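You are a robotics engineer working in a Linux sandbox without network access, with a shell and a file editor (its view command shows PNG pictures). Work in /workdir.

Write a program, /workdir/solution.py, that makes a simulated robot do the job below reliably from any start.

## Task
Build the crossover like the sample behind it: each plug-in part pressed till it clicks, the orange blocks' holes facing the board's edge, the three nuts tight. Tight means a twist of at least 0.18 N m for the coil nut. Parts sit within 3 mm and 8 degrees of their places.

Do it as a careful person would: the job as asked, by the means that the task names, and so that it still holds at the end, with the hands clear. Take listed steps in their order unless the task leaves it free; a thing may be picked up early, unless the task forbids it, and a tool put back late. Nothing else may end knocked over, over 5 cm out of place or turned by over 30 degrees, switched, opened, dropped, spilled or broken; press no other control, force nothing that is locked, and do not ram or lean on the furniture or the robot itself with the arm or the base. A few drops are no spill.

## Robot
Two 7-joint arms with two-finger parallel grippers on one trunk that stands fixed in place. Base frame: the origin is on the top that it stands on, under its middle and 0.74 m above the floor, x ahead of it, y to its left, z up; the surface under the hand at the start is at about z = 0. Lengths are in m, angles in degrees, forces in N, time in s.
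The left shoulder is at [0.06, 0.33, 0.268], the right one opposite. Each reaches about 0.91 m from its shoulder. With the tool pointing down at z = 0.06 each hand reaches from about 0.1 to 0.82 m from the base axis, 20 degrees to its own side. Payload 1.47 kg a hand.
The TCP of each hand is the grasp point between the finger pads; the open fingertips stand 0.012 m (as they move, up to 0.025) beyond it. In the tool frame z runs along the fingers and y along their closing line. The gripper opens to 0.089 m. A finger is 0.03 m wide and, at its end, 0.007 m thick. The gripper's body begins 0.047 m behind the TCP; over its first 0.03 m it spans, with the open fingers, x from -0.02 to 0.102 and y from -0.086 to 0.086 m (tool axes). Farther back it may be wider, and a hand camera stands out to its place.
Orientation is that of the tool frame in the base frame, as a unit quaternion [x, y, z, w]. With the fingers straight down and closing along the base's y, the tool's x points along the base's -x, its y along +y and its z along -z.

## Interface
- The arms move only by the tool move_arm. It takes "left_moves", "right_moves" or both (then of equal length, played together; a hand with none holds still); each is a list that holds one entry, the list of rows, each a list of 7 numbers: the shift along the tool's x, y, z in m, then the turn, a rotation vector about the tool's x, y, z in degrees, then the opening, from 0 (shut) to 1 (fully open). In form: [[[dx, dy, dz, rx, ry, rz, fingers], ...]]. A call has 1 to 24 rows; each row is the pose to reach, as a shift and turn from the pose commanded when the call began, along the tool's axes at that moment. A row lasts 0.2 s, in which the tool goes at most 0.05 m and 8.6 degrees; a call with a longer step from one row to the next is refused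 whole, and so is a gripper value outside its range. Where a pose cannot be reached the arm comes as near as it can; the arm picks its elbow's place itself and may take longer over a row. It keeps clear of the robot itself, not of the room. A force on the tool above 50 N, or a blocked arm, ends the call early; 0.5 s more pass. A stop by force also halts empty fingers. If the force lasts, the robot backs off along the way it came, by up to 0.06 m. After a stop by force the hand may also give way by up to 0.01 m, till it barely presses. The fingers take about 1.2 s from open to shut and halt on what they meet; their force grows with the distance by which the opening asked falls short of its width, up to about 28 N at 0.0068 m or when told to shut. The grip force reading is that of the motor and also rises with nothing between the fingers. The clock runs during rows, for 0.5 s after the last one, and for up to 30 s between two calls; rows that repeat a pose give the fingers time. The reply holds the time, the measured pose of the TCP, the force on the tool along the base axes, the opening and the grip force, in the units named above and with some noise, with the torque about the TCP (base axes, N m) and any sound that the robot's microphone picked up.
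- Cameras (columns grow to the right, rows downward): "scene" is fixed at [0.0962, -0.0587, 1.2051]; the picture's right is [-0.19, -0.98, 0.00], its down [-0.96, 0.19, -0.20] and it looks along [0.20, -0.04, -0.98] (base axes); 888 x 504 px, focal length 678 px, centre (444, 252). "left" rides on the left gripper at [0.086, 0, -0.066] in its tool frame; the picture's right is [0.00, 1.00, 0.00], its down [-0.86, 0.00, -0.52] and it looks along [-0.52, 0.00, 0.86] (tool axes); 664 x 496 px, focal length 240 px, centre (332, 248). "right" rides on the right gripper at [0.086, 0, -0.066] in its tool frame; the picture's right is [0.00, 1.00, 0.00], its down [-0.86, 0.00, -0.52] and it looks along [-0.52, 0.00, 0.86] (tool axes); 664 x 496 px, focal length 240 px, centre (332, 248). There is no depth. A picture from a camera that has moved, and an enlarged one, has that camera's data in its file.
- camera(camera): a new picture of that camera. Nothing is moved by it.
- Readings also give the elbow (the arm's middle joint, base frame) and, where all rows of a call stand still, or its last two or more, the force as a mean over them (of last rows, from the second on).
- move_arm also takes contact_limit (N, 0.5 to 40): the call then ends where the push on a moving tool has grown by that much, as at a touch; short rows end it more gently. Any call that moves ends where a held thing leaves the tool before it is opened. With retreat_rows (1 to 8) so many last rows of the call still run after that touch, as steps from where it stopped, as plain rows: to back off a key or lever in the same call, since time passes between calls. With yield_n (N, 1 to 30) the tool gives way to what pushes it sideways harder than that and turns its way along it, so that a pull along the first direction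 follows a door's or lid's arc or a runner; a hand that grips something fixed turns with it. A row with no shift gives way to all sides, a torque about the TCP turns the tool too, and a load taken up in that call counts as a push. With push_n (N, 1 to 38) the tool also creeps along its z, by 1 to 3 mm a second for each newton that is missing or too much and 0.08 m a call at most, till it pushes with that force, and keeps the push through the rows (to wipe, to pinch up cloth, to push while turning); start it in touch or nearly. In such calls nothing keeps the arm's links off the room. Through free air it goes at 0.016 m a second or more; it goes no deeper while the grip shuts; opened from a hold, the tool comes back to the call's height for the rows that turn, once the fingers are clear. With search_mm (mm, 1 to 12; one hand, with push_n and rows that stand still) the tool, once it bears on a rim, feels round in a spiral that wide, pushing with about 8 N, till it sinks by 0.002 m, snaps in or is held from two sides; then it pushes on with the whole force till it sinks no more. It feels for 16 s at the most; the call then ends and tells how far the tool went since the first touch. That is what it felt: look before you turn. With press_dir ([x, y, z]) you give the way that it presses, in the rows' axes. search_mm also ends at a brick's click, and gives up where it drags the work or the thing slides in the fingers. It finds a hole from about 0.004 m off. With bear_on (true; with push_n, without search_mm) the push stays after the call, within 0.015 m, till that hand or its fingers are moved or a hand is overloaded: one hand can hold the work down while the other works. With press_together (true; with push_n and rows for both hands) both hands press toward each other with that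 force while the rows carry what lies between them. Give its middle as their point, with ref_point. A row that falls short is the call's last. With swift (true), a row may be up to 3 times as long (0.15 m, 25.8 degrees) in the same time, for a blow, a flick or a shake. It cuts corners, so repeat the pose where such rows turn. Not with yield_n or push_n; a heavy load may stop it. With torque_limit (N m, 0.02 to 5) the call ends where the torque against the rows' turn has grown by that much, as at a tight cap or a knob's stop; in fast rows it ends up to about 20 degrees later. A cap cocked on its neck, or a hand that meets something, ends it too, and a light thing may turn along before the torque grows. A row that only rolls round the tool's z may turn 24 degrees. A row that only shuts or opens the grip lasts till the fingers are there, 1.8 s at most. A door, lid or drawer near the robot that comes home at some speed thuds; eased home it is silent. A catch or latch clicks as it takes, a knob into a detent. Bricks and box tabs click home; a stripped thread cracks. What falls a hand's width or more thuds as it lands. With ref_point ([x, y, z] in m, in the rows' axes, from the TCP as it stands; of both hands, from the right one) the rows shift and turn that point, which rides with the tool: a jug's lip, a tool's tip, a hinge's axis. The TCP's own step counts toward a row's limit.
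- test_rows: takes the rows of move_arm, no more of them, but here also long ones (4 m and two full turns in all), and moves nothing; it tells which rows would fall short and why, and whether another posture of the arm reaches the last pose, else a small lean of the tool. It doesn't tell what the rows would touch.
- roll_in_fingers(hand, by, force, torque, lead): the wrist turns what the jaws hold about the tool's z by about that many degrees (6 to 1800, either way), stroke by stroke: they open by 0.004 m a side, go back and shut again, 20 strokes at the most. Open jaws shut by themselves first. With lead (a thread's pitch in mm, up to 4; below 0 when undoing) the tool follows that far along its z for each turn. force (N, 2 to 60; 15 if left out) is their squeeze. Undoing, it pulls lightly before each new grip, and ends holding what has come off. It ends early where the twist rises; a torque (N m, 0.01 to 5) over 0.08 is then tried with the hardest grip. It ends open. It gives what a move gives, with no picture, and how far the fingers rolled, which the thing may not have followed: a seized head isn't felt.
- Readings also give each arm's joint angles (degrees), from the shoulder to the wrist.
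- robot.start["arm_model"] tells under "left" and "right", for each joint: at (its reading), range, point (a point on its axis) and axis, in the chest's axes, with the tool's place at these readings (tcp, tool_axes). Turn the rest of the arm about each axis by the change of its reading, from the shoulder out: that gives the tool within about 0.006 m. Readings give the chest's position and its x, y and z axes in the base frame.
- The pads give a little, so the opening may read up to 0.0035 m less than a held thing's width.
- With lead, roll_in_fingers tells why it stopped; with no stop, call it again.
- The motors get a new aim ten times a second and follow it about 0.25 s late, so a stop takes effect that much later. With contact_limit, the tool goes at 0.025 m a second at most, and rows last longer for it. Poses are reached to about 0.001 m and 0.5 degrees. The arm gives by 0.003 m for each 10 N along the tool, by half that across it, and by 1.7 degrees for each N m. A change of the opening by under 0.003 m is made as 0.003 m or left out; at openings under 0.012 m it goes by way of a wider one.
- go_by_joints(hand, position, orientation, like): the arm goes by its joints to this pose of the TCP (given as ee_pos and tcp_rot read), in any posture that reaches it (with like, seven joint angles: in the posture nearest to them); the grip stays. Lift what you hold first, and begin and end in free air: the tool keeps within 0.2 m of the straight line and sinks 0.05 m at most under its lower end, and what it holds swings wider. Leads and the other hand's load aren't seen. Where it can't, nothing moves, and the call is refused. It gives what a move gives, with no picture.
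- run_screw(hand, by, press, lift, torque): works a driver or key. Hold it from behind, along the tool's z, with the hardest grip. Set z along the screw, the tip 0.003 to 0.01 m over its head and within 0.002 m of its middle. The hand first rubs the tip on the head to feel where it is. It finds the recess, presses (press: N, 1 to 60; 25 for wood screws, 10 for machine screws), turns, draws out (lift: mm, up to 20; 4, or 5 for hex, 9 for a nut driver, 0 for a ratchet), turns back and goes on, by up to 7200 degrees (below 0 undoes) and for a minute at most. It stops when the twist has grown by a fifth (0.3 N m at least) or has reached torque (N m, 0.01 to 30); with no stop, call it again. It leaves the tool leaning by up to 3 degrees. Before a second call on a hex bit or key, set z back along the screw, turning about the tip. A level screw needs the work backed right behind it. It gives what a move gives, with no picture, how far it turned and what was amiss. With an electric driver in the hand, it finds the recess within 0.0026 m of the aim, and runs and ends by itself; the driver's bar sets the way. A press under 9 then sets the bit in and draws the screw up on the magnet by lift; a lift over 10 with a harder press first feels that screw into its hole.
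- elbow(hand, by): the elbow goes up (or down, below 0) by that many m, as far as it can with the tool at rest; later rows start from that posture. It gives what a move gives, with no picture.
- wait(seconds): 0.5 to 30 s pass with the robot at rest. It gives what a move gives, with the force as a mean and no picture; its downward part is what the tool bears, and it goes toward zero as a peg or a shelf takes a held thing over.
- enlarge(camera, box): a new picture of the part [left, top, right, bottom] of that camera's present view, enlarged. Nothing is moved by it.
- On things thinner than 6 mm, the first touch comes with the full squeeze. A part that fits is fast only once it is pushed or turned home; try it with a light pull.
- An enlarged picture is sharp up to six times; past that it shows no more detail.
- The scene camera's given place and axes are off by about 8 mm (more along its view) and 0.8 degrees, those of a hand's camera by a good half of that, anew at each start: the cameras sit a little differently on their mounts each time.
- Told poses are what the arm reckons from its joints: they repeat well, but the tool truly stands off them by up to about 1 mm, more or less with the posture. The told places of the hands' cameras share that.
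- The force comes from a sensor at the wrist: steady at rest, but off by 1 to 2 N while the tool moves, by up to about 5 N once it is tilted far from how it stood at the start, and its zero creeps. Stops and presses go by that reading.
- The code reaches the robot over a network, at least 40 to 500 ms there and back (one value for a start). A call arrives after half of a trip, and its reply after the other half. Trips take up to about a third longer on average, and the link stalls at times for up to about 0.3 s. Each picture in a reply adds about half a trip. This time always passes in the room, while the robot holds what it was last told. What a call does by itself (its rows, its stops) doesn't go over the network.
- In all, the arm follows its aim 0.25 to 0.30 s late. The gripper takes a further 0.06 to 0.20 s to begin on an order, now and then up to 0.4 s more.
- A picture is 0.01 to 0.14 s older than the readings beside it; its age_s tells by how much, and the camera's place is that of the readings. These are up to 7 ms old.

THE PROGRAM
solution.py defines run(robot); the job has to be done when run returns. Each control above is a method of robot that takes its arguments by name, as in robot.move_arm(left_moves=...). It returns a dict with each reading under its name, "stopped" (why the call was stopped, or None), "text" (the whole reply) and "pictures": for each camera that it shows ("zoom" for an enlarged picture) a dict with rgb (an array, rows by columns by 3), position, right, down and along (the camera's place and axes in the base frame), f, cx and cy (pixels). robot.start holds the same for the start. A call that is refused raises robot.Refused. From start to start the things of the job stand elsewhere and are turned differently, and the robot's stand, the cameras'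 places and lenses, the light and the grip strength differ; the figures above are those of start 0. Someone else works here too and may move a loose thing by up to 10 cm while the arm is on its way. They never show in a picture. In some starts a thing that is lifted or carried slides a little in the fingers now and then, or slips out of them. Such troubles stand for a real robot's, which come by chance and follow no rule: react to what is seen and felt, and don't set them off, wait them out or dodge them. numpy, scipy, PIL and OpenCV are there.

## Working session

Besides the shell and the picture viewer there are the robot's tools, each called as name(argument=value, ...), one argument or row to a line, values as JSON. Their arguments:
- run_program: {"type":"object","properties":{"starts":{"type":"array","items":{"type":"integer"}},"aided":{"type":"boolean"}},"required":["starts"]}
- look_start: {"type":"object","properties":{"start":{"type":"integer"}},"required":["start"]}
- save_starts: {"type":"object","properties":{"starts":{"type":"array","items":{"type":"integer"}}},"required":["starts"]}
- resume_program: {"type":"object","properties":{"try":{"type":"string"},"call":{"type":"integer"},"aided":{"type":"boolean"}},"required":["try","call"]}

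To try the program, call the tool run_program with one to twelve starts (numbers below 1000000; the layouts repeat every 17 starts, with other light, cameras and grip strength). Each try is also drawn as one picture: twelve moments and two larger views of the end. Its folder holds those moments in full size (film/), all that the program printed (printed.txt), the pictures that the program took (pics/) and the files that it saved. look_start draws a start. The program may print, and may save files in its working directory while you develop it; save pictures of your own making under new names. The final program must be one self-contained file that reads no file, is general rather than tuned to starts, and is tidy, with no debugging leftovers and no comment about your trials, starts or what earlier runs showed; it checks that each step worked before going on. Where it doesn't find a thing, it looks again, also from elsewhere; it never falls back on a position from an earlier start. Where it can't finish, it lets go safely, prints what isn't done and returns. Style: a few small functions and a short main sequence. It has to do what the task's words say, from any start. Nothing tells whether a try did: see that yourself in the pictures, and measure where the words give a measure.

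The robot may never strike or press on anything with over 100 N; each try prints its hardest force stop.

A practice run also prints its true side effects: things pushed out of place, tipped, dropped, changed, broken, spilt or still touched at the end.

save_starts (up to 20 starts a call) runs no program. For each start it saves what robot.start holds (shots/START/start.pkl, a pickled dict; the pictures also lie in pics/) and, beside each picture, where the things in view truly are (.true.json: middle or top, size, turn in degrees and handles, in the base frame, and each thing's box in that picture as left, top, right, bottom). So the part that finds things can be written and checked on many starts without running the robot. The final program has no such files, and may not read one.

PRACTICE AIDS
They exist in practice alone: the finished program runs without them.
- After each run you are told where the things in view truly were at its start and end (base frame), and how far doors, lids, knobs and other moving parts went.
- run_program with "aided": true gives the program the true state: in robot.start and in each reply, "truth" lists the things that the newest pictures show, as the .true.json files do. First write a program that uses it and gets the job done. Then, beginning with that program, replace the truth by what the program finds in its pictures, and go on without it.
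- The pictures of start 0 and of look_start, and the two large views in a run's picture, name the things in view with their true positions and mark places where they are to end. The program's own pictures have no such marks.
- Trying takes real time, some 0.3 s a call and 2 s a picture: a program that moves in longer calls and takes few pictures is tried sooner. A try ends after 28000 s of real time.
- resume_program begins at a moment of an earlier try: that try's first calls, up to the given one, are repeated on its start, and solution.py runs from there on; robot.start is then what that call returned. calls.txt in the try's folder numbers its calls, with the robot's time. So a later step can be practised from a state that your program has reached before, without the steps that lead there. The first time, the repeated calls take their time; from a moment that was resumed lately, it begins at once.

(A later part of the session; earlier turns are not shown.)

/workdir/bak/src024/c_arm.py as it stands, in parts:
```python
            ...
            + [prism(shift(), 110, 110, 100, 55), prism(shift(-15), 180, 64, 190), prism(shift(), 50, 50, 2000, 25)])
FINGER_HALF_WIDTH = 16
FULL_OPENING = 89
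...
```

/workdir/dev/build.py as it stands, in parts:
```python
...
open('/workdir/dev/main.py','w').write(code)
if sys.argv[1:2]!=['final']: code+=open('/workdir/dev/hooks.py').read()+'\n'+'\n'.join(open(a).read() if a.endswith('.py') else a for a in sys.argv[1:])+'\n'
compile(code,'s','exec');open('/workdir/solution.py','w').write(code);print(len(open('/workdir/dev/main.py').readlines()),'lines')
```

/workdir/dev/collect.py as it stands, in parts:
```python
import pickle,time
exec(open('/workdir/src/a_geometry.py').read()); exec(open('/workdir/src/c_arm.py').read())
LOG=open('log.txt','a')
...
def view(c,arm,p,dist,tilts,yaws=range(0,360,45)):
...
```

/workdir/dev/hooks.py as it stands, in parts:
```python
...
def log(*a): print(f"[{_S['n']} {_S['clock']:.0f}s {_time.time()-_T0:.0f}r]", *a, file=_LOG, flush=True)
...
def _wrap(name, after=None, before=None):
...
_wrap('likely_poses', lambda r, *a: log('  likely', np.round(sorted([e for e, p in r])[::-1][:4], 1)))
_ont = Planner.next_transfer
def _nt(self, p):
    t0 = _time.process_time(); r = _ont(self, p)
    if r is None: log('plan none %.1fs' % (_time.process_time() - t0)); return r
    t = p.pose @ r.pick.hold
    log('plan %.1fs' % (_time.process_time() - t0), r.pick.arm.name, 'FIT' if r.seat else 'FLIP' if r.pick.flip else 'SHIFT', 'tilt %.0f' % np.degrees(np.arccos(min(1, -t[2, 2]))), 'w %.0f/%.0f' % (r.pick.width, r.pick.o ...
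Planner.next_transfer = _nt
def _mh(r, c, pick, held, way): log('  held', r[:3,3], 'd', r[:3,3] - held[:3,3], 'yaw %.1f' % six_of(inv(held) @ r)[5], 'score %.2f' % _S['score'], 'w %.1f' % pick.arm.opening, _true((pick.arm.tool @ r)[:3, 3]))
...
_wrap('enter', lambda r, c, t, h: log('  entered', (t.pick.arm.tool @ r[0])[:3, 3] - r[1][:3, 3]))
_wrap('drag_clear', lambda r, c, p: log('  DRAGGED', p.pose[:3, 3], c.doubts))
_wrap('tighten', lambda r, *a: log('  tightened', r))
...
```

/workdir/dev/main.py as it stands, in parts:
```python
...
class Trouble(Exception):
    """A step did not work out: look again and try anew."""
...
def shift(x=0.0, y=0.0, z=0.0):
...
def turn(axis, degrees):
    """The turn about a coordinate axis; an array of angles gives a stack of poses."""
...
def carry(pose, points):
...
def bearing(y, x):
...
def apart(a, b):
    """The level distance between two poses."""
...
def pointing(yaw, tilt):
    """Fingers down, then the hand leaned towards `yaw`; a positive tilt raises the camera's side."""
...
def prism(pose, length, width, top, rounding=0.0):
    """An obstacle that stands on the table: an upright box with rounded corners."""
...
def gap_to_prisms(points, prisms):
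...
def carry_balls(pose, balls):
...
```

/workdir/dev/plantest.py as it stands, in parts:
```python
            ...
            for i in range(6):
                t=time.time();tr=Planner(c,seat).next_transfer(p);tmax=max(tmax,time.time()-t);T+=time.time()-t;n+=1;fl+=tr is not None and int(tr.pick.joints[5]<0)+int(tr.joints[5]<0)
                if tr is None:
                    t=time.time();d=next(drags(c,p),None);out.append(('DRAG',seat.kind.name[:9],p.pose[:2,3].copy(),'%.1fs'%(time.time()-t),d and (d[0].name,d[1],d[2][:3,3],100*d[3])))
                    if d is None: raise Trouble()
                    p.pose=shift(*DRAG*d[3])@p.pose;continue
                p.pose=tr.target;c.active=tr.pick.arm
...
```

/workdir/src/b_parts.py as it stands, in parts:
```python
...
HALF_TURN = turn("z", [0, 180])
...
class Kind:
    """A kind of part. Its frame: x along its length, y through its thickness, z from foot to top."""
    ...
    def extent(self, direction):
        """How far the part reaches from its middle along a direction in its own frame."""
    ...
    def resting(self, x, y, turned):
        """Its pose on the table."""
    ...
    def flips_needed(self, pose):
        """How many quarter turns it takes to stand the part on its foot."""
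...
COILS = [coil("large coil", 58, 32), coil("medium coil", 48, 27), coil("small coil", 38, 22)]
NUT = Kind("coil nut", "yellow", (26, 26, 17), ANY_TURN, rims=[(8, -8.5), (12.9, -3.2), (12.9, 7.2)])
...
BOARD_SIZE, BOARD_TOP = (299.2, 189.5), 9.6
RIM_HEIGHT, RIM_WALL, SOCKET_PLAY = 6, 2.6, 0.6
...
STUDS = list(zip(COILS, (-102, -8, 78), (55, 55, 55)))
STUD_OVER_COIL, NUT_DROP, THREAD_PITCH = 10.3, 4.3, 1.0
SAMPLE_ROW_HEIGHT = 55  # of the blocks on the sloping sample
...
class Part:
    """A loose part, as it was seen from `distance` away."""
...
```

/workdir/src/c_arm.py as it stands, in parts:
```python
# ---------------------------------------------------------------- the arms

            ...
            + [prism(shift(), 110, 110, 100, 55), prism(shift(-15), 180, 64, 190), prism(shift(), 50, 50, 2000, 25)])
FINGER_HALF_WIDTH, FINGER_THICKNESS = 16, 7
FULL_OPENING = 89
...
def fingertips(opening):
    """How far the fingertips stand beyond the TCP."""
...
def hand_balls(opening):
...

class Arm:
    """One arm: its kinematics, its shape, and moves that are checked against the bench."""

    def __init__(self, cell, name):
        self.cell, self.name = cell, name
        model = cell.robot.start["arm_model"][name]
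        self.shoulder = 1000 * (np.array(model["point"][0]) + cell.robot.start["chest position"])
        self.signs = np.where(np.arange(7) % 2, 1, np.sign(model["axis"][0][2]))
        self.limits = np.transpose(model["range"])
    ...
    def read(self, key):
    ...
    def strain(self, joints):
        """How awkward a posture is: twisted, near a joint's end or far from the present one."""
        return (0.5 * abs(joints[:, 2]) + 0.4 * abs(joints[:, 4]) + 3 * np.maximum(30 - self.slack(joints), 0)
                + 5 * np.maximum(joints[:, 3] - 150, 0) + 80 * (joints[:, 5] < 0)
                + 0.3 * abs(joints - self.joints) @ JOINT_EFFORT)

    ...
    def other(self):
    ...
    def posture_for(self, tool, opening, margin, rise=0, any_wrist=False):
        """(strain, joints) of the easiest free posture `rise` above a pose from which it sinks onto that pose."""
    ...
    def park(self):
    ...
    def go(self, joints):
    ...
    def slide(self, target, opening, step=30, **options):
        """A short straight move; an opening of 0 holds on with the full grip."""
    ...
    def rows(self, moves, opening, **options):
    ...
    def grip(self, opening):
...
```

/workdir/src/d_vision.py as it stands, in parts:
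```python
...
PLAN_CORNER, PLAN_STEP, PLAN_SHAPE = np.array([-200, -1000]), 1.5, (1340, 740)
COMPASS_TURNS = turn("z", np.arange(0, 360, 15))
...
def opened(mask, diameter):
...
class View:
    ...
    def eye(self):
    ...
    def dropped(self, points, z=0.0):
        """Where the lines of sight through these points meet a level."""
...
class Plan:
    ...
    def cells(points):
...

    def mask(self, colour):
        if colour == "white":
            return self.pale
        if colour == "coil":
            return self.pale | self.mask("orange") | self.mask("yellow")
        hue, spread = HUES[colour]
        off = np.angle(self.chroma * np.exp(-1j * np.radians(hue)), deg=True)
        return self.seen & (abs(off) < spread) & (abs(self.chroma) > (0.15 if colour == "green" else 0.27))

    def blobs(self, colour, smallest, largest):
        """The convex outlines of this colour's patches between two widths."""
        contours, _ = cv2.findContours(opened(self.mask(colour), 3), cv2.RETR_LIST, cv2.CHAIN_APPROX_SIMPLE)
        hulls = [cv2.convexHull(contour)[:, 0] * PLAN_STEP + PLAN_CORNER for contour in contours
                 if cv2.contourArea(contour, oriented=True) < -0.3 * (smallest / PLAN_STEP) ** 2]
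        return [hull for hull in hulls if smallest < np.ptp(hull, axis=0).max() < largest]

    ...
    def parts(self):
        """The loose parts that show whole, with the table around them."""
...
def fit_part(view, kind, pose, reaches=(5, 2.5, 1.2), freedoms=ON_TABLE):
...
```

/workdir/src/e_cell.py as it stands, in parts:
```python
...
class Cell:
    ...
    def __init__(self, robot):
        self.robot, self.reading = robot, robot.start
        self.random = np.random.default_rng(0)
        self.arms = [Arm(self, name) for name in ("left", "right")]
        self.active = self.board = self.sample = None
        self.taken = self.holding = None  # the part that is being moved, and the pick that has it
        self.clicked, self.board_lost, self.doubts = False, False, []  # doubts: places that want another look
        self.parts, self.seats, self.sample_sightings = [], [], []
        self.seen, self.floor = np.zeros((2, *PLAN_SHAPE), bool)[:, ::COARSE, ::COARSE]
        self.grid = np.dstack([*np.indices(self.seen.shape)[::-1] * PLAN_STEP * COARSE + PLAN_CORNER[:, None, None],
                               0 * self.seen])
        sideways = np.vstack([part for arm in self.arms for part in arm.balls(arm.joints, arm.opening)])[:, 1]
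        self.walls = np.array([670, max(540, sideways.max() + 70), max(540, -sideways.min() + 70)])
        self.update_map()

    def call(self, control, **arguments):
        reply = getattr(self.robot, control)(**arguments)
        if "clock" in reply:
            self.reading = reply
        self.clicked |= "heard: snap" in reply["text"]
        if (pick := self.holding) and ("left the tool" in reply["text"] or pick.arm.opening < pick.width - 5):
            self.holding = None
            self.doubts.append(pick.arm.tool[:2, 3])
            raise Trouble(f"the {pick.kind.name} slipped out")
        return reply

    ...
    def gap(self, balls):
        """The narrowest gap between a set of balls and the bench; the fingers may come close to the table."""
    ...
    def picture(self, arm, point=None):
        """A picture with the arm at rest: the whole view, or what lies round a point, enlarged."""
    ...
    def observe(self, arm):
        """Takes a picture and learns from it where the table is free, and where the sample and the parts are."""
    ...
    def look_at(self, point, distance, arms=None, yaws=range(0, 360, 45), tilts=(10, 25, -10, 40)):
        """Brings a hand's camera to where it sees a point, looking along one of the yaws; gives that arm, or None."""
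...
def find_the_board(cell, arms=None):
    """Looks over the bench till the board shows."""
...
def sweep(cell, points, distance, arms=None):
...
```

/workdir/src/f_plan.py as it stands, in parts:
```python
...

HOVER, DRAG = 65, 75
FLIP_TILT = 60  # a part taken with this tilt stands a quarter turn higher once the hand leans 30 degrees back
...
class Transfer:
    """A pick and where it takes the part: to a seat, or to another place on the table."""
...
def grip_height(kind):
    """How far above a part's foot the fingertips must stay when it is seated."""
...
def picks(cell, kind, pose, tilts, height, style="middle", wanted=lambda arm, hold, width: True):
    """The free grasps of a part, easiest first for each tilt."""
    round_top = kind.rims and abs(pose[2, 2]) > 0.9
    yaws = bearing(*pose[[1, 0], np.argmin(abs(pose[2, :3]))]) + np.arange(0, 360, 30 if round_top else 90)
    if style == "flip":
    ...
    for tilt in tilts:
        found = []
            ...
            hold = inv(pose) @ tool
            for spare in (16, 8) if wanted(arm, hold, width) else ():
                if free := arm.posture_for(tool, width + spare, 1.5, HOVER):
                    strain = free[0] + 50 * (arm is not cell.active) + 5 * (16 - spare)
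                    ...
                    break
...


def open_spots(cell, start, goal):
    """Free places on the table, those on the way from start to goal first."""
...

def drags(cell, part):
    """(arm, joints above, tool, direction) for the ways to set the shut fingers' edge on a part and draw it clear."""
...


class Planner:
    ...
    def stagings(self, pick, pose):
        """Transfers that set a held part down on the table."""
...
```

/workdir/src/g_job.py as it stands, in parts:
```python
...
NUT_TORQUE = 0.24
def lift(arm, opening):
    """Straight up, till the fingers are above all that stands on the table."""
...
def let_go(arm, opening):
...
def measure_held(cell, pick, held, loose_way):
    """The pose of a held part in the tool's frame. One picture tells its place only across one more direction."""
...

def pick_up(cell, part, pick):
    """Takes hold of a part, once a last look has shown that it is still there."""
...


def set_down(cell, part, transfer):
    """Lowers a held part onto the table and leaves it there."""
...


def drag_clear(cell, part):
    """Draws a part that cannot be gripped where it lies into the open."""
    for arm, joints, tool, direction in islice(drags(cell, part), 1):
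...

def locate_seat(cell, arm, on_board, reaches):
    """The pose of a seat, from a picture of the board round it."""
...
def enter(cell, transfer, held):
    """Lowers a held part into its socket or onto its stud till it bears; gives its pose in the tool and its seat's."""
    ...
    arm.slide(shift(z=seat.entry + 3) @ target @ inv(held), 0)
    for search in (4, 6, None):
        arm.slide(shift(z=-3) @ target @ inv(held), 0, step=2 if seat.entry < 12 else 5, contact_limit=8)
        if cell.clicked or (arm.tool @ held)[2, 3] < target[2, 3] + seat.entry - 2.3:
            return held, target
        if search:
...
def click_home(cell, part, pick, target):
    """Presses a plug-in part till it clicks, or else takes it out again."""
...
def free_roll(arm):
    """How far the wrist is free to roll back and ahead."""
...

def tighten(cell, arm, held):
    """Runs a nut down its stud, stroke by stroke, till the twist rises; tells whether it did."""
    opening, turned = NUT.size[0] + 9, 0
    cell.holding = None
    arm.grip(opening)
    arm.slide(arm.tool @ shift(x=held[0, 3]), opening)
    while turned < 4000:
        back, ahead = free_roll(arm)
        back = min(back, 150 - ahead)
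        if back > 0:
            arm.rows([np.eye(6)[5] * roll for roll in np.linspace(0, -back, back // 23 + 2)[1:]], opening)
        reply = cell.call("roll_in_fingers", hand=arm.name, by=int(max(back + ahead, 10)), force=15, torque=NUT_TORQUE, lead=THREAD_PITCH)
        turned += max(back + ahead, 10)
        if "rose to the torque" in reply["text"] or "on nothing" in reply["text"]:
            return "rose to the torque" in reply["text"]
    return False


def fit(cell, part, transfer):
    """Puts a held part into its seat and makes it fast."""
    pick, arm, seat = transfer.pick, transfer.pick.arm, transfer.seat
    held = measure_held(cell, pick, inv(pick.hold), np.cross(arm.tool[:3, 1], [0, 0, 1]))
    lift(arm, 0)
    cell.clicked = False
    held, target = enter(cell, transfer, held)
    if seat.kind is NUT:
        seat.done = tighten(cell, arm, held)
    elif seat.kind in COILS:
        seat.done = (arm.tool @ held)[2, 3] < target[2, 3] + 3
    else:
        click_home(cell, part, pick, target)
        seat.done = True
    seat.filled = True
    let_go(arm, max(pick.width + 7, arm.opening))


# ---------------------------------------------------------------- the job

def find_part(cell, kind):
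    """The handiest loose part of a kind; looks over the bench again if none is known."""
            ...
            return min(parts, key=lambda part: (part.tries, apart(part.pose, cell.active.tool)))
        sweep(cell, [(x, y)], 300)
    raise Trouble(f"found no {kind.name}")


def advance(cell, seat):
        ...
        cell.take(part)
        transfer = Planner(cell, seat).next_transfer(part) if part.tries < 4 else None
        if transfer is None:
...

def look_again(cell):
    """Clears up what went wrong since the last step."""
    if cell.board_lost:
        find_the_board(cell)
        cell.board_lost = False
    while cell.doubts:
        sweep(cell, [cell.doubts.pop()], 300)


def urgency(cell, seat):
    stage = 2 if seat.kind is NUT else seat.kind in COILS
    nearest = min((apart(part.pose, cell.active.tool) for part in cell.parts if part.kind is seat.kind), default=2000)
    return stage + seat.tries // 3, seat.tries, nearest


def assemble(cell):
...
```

```bash
cd /workdir; python - <<'EOF'
def sub(f,a,b):
    s=open(f).read(); assert s.count(a)==1,(f,a,s.count(a)); open(f,'w').write(s.replace(a,b))
def between(f,a,b,new):
    s=open(f).read(); i=s.index(a); j=s.index(b,i) if b else len(s); open(f,'w').write(s[:i]+new+s[j:])
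P='src/f_plan.py';J='src/g_job.py';C='src/e_cell.py'
sub(P,'HOVER, DRAG = 65, 75','HOVER, PUSH = 65, 75')
sub(P,'''            for spare in (16, 8) if wanted(arm, hold, width) else ():
''','''            if cell.gap(carry_balls(tool, hand_balls(width))) < 0 or not wanted(arm, hold, width):
                continue
            for spare in (16, 8):
''')
between(P,'def drags(',None,'''def stagings(cell, pick, pose, goal):
    """Transfers that set a held part down on the table."""
    tool = pose @ pick.hold
    yaw = bearing(-tool[0, 1], tool[1, 1])
    turned = turn("y", -90 * pick.flip) @ turn("z", -yaw) @ shift(*-pose[:3, 3]) @ pose
    for spot in islice(open_spots(cell, pose[:3, 3], goal[:3, 3]), 10):
        found = []
        for spin in turn("z", yaw + np.arange(0, 360, 45)):
            target = pick.kind.resting(*spot[:2], spin @ turned)
            if free := pick.arm.posture_for(shift(z=2) @ target @ pick.hold, pick.opening, 2.5, HOVER):
                found.append((free[0], Transfer(pick, target, free[1])))
        yield from (transfer for _, transfer in sorted(found, key=lambda entry: entry[0])[:4])


def pushes(cell, part):
    """(arm, joints aloft, tool, shift to aloft, direction) for ways to push a part into the open with shut fingers."""
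    foot = part.pose[:3, 3] * [1, 1, 0]
    room = cell.distance(foot + COMPASS_TURNS[:, None, :3, 0] * [[25], [50], [PUSH]]).sum(1)
    for aside, way in product((1, 4, 7, 10), COMPASS_TURNS[np.argsort(-room)[:14]]):
        behind = part.kind.extent(-way[:3, 0] @ part.pose[:3, :3]) + FINGER_HALF_WIDTH + 4
        for side, yaw in product((1, -1), (0, 180)):
            tips = shift(*foot) @ way @ shift(-behind, side * aside, 8) @ turn("x", -50 * side)
            tool, aloft = tips @ pointing(yaw, 0) @ shift(z=-fingertips(0)), way[:3, :3] @ [0, 45 * side, HOVER]
            path = np.array([shift(*gone * way[:3, 0]) @ tool for gone in np.linspace(0, PUSH, 7)])
            for arm in cell.arms if cell.gap(carry_balls(path, hand_balls(0))).min() > 0 else ():
                ends = [arm.posture_for(pose, 0, 0) for pose in (shift(*aloft) @ tool, tool, path[-1])]
                if all(ends) and np.ptp([joints for _, joints in ends], axis=0).max() < 50:
                    yield arm, ends[0][1], tool, aloft, way[:3, 0]


def rescues(cell, kind, outline):
    """(stand-in part, transfer) for ways to lift a fallen part, of which only the outline is known, off the board."""
    (x, y), _, angle = cv2.minAreaRect(np.float32(outline))
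    for heights in ((2, BOARD_TOP + 2, BOARD_TOP + RIM_HEIGHT + 1), (24, 34, 44)):
        for spin, height in product((0, 25, -25, 45), heights):
            pose = shift(x, y, height + 6) @ turn("z", angle + spin)
            box = Kind(kind.name, kind.colour, (*np.ptp(outline @ pose[:2, :2], axis=0), 12), HALF_TURN)
            for pick in picks(cell, box, pose, (0, 25, -25), height):
                yield from ((Part(box, pose, np.inf), transfer) for transfer in stagings(cell, pick, pose, pose))


class Planner:
    """Searches for chains of transfers that bring a kind of part to a seat, with the arm twisted so far at most."""

    def __init__(self, cell, seat, most_twist):
        self.cell, self.seat, self.kind, self.most_twist = cell, seat, seat.kind, most_twist
        self.goal, self.known = cell.board @ seat.pose, {}

    def easy(self, moves):
        return (move for move in moves if twist(move.joints) < self.most_twist)

    def at_seat(self, arm, hold, width):
        """(strain, joints, the part's pose) for the easiest way to have a part, so held, in the seat; or None."""
        ways = []
        for target in self.goal @ self.kind.alike:
            tool = target @ hold
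            key = (arm, *np.rint(12 * tool[:3, :3]).ravel())
            if key not in self.known:
                self.known[key] = tool[2, 2] < 0 and arm.posture_for(tool, width + 7, 1, HOVER, any_wrist=True)
            if self.known[key] and twist(self.known[key][1]) < self.most_twist:
                ways.append((*self.known[key], target))
        return min(ways, key=lambda way: way[0], default=None)

    def fittings(self, pose):
        """Transfers that take an upright part to the seat, easiest first; a nut needs the hand straight above it."""
        for tilts in [(0,)] + [(25, -25)] * (self.kind is not NUT):
            grasps = self.easy(picks(self.cell, self.kind, pose, tilts, grip_height(self.kind), wanted=self.at_seat))
            ways = [(pick, *self.at_seat(pick.arm, pick.hold, pick.width)) for pick in grasps]
            for pick, _, joints, target in sorted(ways, key=lambda way: way[0].strain + way[1]):
                yield Transfer(pick, target, joints, self.seat)

    def transfers(self, pose, stops):
        """The first transfers of chains with so many stops on the table, one for each pick."""
        if stops == 0:
            yield from self.fittings(pose)
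            return
        flips = self.kind.flips_needed(pose)
        styles = [([FLIP_TILT], 1.5, "flip", None)] * (flips > 0)
        if stops > flips:
            styles += [((0, 20, -20, 40, -30, 60), 2, "middle", 4), ((45, 60), 1.5, "near edge", 2)]
        for *style, most in styles:
            for pick in islice(self.easy(picks(self.cell, self.kind, pose, *style)), most):
                places = islice(self.easy(stagings(self.cell, pick, pose, self.goal)), 16 if stops == 1 else 8)
                yield from islice((each for each in places if next(self.transfers(each.target, stops - 1), None)), 1)


def next_transfer(cell, part, seat):
    """The best next move for a part, or a less good one for each time that it went wrong; or None."""
    flips = part.kind.flips_needed(part.pose)
    planners = [Planner(cell, seat, most_twist) for most_twist in (60, np.inf)]
    searches = (planner.transfers(part.pose, flips + extra) for planner in planners for extra in (0, 1))
    options = list(islice(chain.from_iterable(searches), 1 + part.tries))
    return options[part.tries % len(options)] if options else None
''')
sub('src/c_arm.py','''class Arm:''','''def twist(joints):
    """How far the upper arm and the forearm are rolled."""
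    return 0.5 * abs(joints[..., 2]) + 0.4 * abs(joints[..., 4])


class Arm:''')
sub('src/c_arm.py','(0.5 * abs(joints[:, 2]) + 0.4 * abs(joints[:, 4]) + 3','(twist(joints) + 3')
sub('src/c_arm.py','FINGER_HALF_WIDTH, FINGER_THICKNESS = 16, 7','FINGER_HALF_WIDTH = 16')
sub(C,'''pick.arm.opening < pick.width - 5):
            self.holding = None
''','''pick.arm.opening < 7):
            self.holding, self.fallen = None, [pick.kind] * 3
''')
sub(C,'''        self.clicked, self.board_lost, self.doubts = False, False, []  # doubts: places that want another look
''','''        self.clicked = self.board_lost = False
        self.doubts, self.fallen = [], []  # places that want another look, and kinds to look for on the board
''')
open(C,'a').write('''

def find_fallen(cell, kind):
    """The outline, seen from straight above, of a part that lies loose on the board or leans on it; or None."""
    spot = cell.board[:3, 3] + np.r_[cell.random.uniform(-40, 40, 2), 0]
    for distance in (300, 200):
        if (arm := cell.look_at(spot, distance, tilts=(30, 15, 45, 0))) is None:
            return None
        plan = cell.observe(arm)
        for known in cell.parts + [Part(seat.kind, cell.board @ seat.pose) for seat in cell.seats if seat.filled]:
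            plan.hide(carry(known.pose, known.kind.corners + 1.5 * np.sign(known.kind.corners)))
        outlines = [plan.view.dropped(np.c_[hull, 0 * hull[:, 0]], BOARD_TOP + kind.size[1] / 2)
                    for hull in plan.blobs(kind.colour, 12, 100, thinnest=7)]
        outlines = [outline for outline in outlines
                    if gap_to_prisms(np.c_[outline, 0 * outline[:, 0]], [prism(cell.board, *BOARD_SIZE, 0)]).min() < 5]
        if not outlines:
            return None
        outline = max(outlines, key=lambda outline: cv2.contourArea(np.float32(outline)))
        spot = np.r_[cv2.minAreaRect(np.float32(outline))[0], BOARD_TOP]
    return outline
''')
V='src/d_vision.py'
sub(V,'def blobs(self, colour, smallest, largest):','def blobs(self, colour, smallest, largest, thinnest=4.5):')
sub(V,'opened(self.mask(colour), 3)','opened(self.mask(colour), thinnest / PLAN_STEP)')
sub(V,'''    def mask(self, colour):''','''    def hide(self, corners):
        """Leaves out what a thing with these corners covers."""
        outline = cv2.convexHull(np.int32(np.rint(self.cells(self.view.dropped(corners)))))
        self.seen &= cv2.fillConvexPoly(np.zeros(PLAN_SHAPE, np.uint8), outline, 1) == 0
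        self.pale &= self.seen

    def mask(self, colour):''')
between(J,'def pick_up(','def set_down(','''def hover(arm, opening, joints):
    arm.other.park()
    arm.grip(opening)
    arm.go(joints)


def seize(cell, pick, pose, narrowest):
    """Lowers the open fingers round a part and shuts them."""
    arm, tool = pick.arm, pose @ pick.hold
    arm.slide(tool, pick.opening, contact_limit=6)
    if arm.tool[2, 3] > tool[2, 3] + 3:
        lift(arm, pick.opening)
        raise Trouble(f"the fingers met something on their way to the {pick.kind.name}")
    arm.grip(0)
    if not narrowest < arm.opening < pick.width + 3:
        let_go(arm, pick.opening)
        raise Trouble(f"the fingers did not get the {pick.kind.name}")
    cell.holding = pick


def pick_up(cell, part, pick):
    """Takes hold of a part, once a last look has shown that it is still there."""
    hover(pick.arm, pick.opening, pick.joints)
    pose, score = fit_part(cell.picture(pick.arm, part.pose[:3, 3]), part.kind, part.pose, (4, 2, 1.2))
    if score < 0.4 or apart(pose, part.pose) > 5:
        raise Trouble(f"the {part.kind.name} has moved")
    part.pose = pose
    seize(cell, pick, pose, pick.width - 4)
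    cell.parts.remove(part)


''')
between(J,'def drag_clear(','def locate_seat(','''def push_clear(cell, part):
    """Pushes a part that cannot be gripped where it lies into the open."""
    for arm, joints, tool, aloft, direction in islice(pushes(cell, part), 1):
        hover(arm, 0, joints)
        arm.slide(tool, 0, step=8, contact_limit=5)
        arm.slide(shift(*PUSH * direction) @ arm.tool, 0, step=5, contact_limit=8)
        arm.slide(shift(*aloft - 20 * direction) @ arm.tool, 0, step=8)
        cell.parts.remove(part)
        cell.doubts.append(part.pose[:2, 3] + PUSH * direction[:2])


def rescue(cell, kind, outline):
    """Moves a part that has fallen onto the board back onto the table."""
    for part, transfer in islice(rescues(cell, kind, outline), 1):
        hover(transfer.pick.arm, transfer.pick.opening, transfer.pick.joints)
        seize(cell, transfer.pick, part.pose, 9)
        lift(transfer.pick.arm, 0)
        set_down(cell, part, transfer)
        cell.doubts.append(part.pose[:2, 3])


''')
sub(J,'drag_clear(cell, part)\n            raise','push_clear(cell, part)\n            raise')
sub(J,'Planner(cell, seat).next_transfer(part) if','next_transfer(cell, part, seat) if')
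between(J,'def tighten(','# ------','''def tighten(cell, arm, held):
    """Runs a nut down its stud, stroke by stroke, till the twist rises; tells whether it went all the way."""
    opening, turned = NUT.size[0] + 9, 0
    cell.holding = None
    arm.grip(opening)
    arm.slide(arm.tool @ shift(x=held[0, 3]), opening)
    while turned < 2 * NUT_TURNS * 360:
        back, ahead = free_roll(arm)
        back = min(back, 150 - ahead)
        if back > 0:
            arm.rows([np.eye(6)[5] * roll for roll in np.linspace(0, -back, back // 23 + 2)[1:]], opening)
        stroke = int(max(back + ahead, 10))
        text = cell.call("roll_in_fingers", hand=arm.name, by=stroke, torque=NUT_TORQUE, lead=THREAD_PITCH)["text"]
        turned += stroke
        if "on nothing" in text:
            cell.fallen = [NUT] * 3
            raise Trouble("the coil nut fell off its stud")
        if "rose to the torque" in text:
            return turned > 0.7 * NUT_TURNS * 360
    return False


def fit(cell, part, transfer):
    """Puts a held part into its seat and makes it fast."""
    pick, arm, seat = transfer.pick, transfer.pick.arm, transfer.seat
    held = inv(pick.hold)
    if arm.tool[2, 0] > -0.2:  # a low camera cannot tell how far off the part stands
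        held = measure_held(cell, pick, held, np.cross(arm.tool[:3, 1], [0, 0, 1]))
    lift(arm, 0)
    cell.clicked = False
    held, target = enter(cell, transfer, held)
    if seat.kind not in (*COILS, NUT):
        click_home(cell, part, pick, target)
    seat.done = seat.kind is not NUT or tighten(cell, arm, held)
    seat.filled = True
    let_go(arm, max(pick.width + 7, arm.opening))


''')
sub(J,'''    for search in (4, 6, None):
        arm.slide(shift(z=-3) @ target @ inv(held), 0, step=2 if seat.entry < 12 else 5, contact_limit=8)
        if cell.clicked or (arm.tool @ held)[2, 3] < target[2, 3] + seat.entry - 2.3:
''','''    step, deep_enough = (5, 8) if seat.kind in COILS else (2, seat.entry - 2.3)
    for search in (4, 6, None):
        arm.slide(shift(z=-3) @ target @ inv(held), 0, step=step, contact_limit=8)
        if cell.clicked or (arm.tool @ held)[2, 3] < target[2, 3] + deep_enough:
''')
sub('src/b_parts.py','STUD_OVER_COIL, NUT_DROP, THREAD_PITCH = 10.3, 4.3, 1.0','STUD_OVER_COIL, THREAD_PITCH, NUT_TURNS = 10.3, 1.0, 6')
sub(J,'''        sweep(cell, [(x, y)], 300)
    raise Trouble''','''        sweep(cell, [(x, y)], 300)
    cell.fallen = [kind] * 2
    raise Trouble''')
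between(J,'def look_again(','def urgency(','''def look_again(cell):
    """Clears up what went wrong since the last step."""
    if cell.board_lost:
        find_the_board(cell)
        cell.board_lost = False
    while cell.doubts or cell.fallen:
        if cell.doubts:
            sweep(cell, [cell.doubts.pop()], 300)
        elif (outline := find_fallen(cell, kind := cell.fallen.pop())) is not None:
            rescue(cell, kind, outline)
        else:
            cell.fallen.clear()


''')
H='dev/hooks.py'
sub(H,"_ont = Planner.next_transfer\ndef _nt(self, p):","_ont = next_transfer\ndef _nt(c, p, seat):")
sub(H,"_ont(self, p)","_ont(c, p, seat)")
sub(H,"Planner.next_transfer = _nt","next_transfer = _nt")
sub(H,"_wrap('drag_clear', lambda r, c, p: log('  DRAGGED', p.pose[:3, 3], c.doubts))","""_wrap('push_clear', lambda r, c, p: log('  PUSHED', p.pose[:3, 3], c.doubts))
_wrap('find_fallen', lambda r, c, k: log('  FALLEN', k.name, r if r is None else np.round(np.hstack(cv2.minAreaRect(np.float32(r))), 1), [(np.array(t['centre']) * 1e3, t['yaw'], t['tilt']) for t in _S['truth'] if r is not None and norm(np.array(t['centre'][:2]) * 1e3 - r.mean(0)) < 20]))
_wrap('rescue', lambda r, c, k, o: log('  RESCUED', c.doubts))""")
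T='dev/plantest.py'
sub(T,'Planner(c,seat).next_transfer(p)','next_transfer(c,p,seat)');sub(T,'drags(c,p)','pushes(c,p)');sub(T,'100*d[3]','100*d[4]');sub(T,'DRAG*d[3]','PUSH*d[4]')
sub(T,'int(tr.pick.joints[5]<0)+int(tr.joints[5]<0)','int(twist(tr.pick.joints)>60)+int(twist(tr.joints)>60)')
EOF
python dev/build.py; (python dev/plantest.py 0 1 2 3 4 5 6 7 > /tmp/p1.txt 2>&1 &) ; timeout 550 python dev/plantest.py 8 9 10 11 12 13 14 15 16; sleep 5; cat /tmp/p1.txt
```

```text
1533 lines
8 n 30 flipped 0 t 11 max 0.8
9 n 27 flipped 0 t 9 max 1.3
10 n 28 flipped 0 t 11 max 1.3
11 n 28 flipped 1 t 14 max 3.1
12 n 33 flipped 1 t 12 max 0.9 ('DRAG', 'red film ', array([  62., -248.]), '0.6s', ('right', array([ 46.,  -2.,  15., 152.,   1.,  80.,  90.]), array([ 103., -245.,   24.]), array([-87.,  50.,   0.])))
13 n 27 flipped 0 t 12 max 1.2
14 n 27 flipped 1 t 8 max 0.7 ('DRAG', 'power res', array([  77., -259.]), '0.4s', ('right', array([ 34.,  -3.,  22., 152.,  -3.,  80.,  87.]), array([ 127., -262.,   24.]), array([-87.,  50.,   0.])))
15 n 30 flipped 0 t 11 max 1.1
16 n 28 flipped 0 t 9 max 0.7
0 n 29 flipped 0 t 11 max 0.7
1 n 27 flipped 0 t 10 max 1.5
2 n 29 flipped 0 t 11 max 0.7
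3 n 26 flipped 0 t 11 max 1.8
4 n 30 flipped 0 t 12 max 1.4
5 n 25 flipped 0 t 10 max 1.2
6 n 30 flipped 0 t 12 max 1.5
7 n 29 flipped 0 t 11 max 1.2
```

```bash
cd /workdir && ls && wc -l src/*.py dev/*.py
```

```text
bak
dev
pics
runs
shots
solution.py
src
start0
view
    94 src/a_geometry.py
   120 src/b_parts.py
   234 src/c_arm.py
   341 src/d_vision.py
   264 src/e_cell.py
   172 src/f_plan.py
   303 src/g_job.py
    58 dev/boardfit.py
     6 dev/build.py
    62 dev/collect.py
     7 dev/data.py
    19 dev/exp1.py
    21 dev/exp2.py
     6 dev/exp_drag.py
    26 dev/exp_gbj.py
    86 dev/hooks.py
    15 dev/ins.py
    13 dev/k0.py
    35 dev/kin.py
    48 dev/lib0.py
  1533 dev/main.py
    18 dev/mock.py
     2 dev/nonuts.py
    40 dev/plantest.py
    13 dev/press.py
    11 dev/replay.py
    13 dev/s2.py
     9 dev/sheet.py
     2 dev/spheres.py
    21 dev/state.py
    14 dev/sum.py
    16 dev/summ.py
    16 dev/t1.py
    14 dev/t10.py
    30 dev/t11.py
     8 dev/t12.py
     9 dev/t13.py
    11 dev/t14.py
    23 dev/t15.py
    17 dev/t16.py
    18 dev/t17.py
    15 dev/t18.py
     5 dev/t19.py
    13 dev/t2.py
    13 dev/t20.py
    17 dev/t21.py
    16 dev/t22.py
    11 dev/t23.py
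    11 dev/t24.py
     9 dev/t25.py
     7 dev/t26.py
    10 dev/t27.py
    19 dev/t28.py
     9 dev/t29.py
    21 dev/t3.py
    17 dev/t30.py
     8 dev/t31.py
     8 dev/t32.py
    14 dev/t33.py
    10 dev/t34.py
    21 dev/t4.py
    26 dev/t5.py
     5 dev/t6.py
    15 dev/t7.py
    17 dev/t8.py
    11 dev/t9.py
    10 dev/tile.py
    39 dev/vis0.py
  4145 total
```

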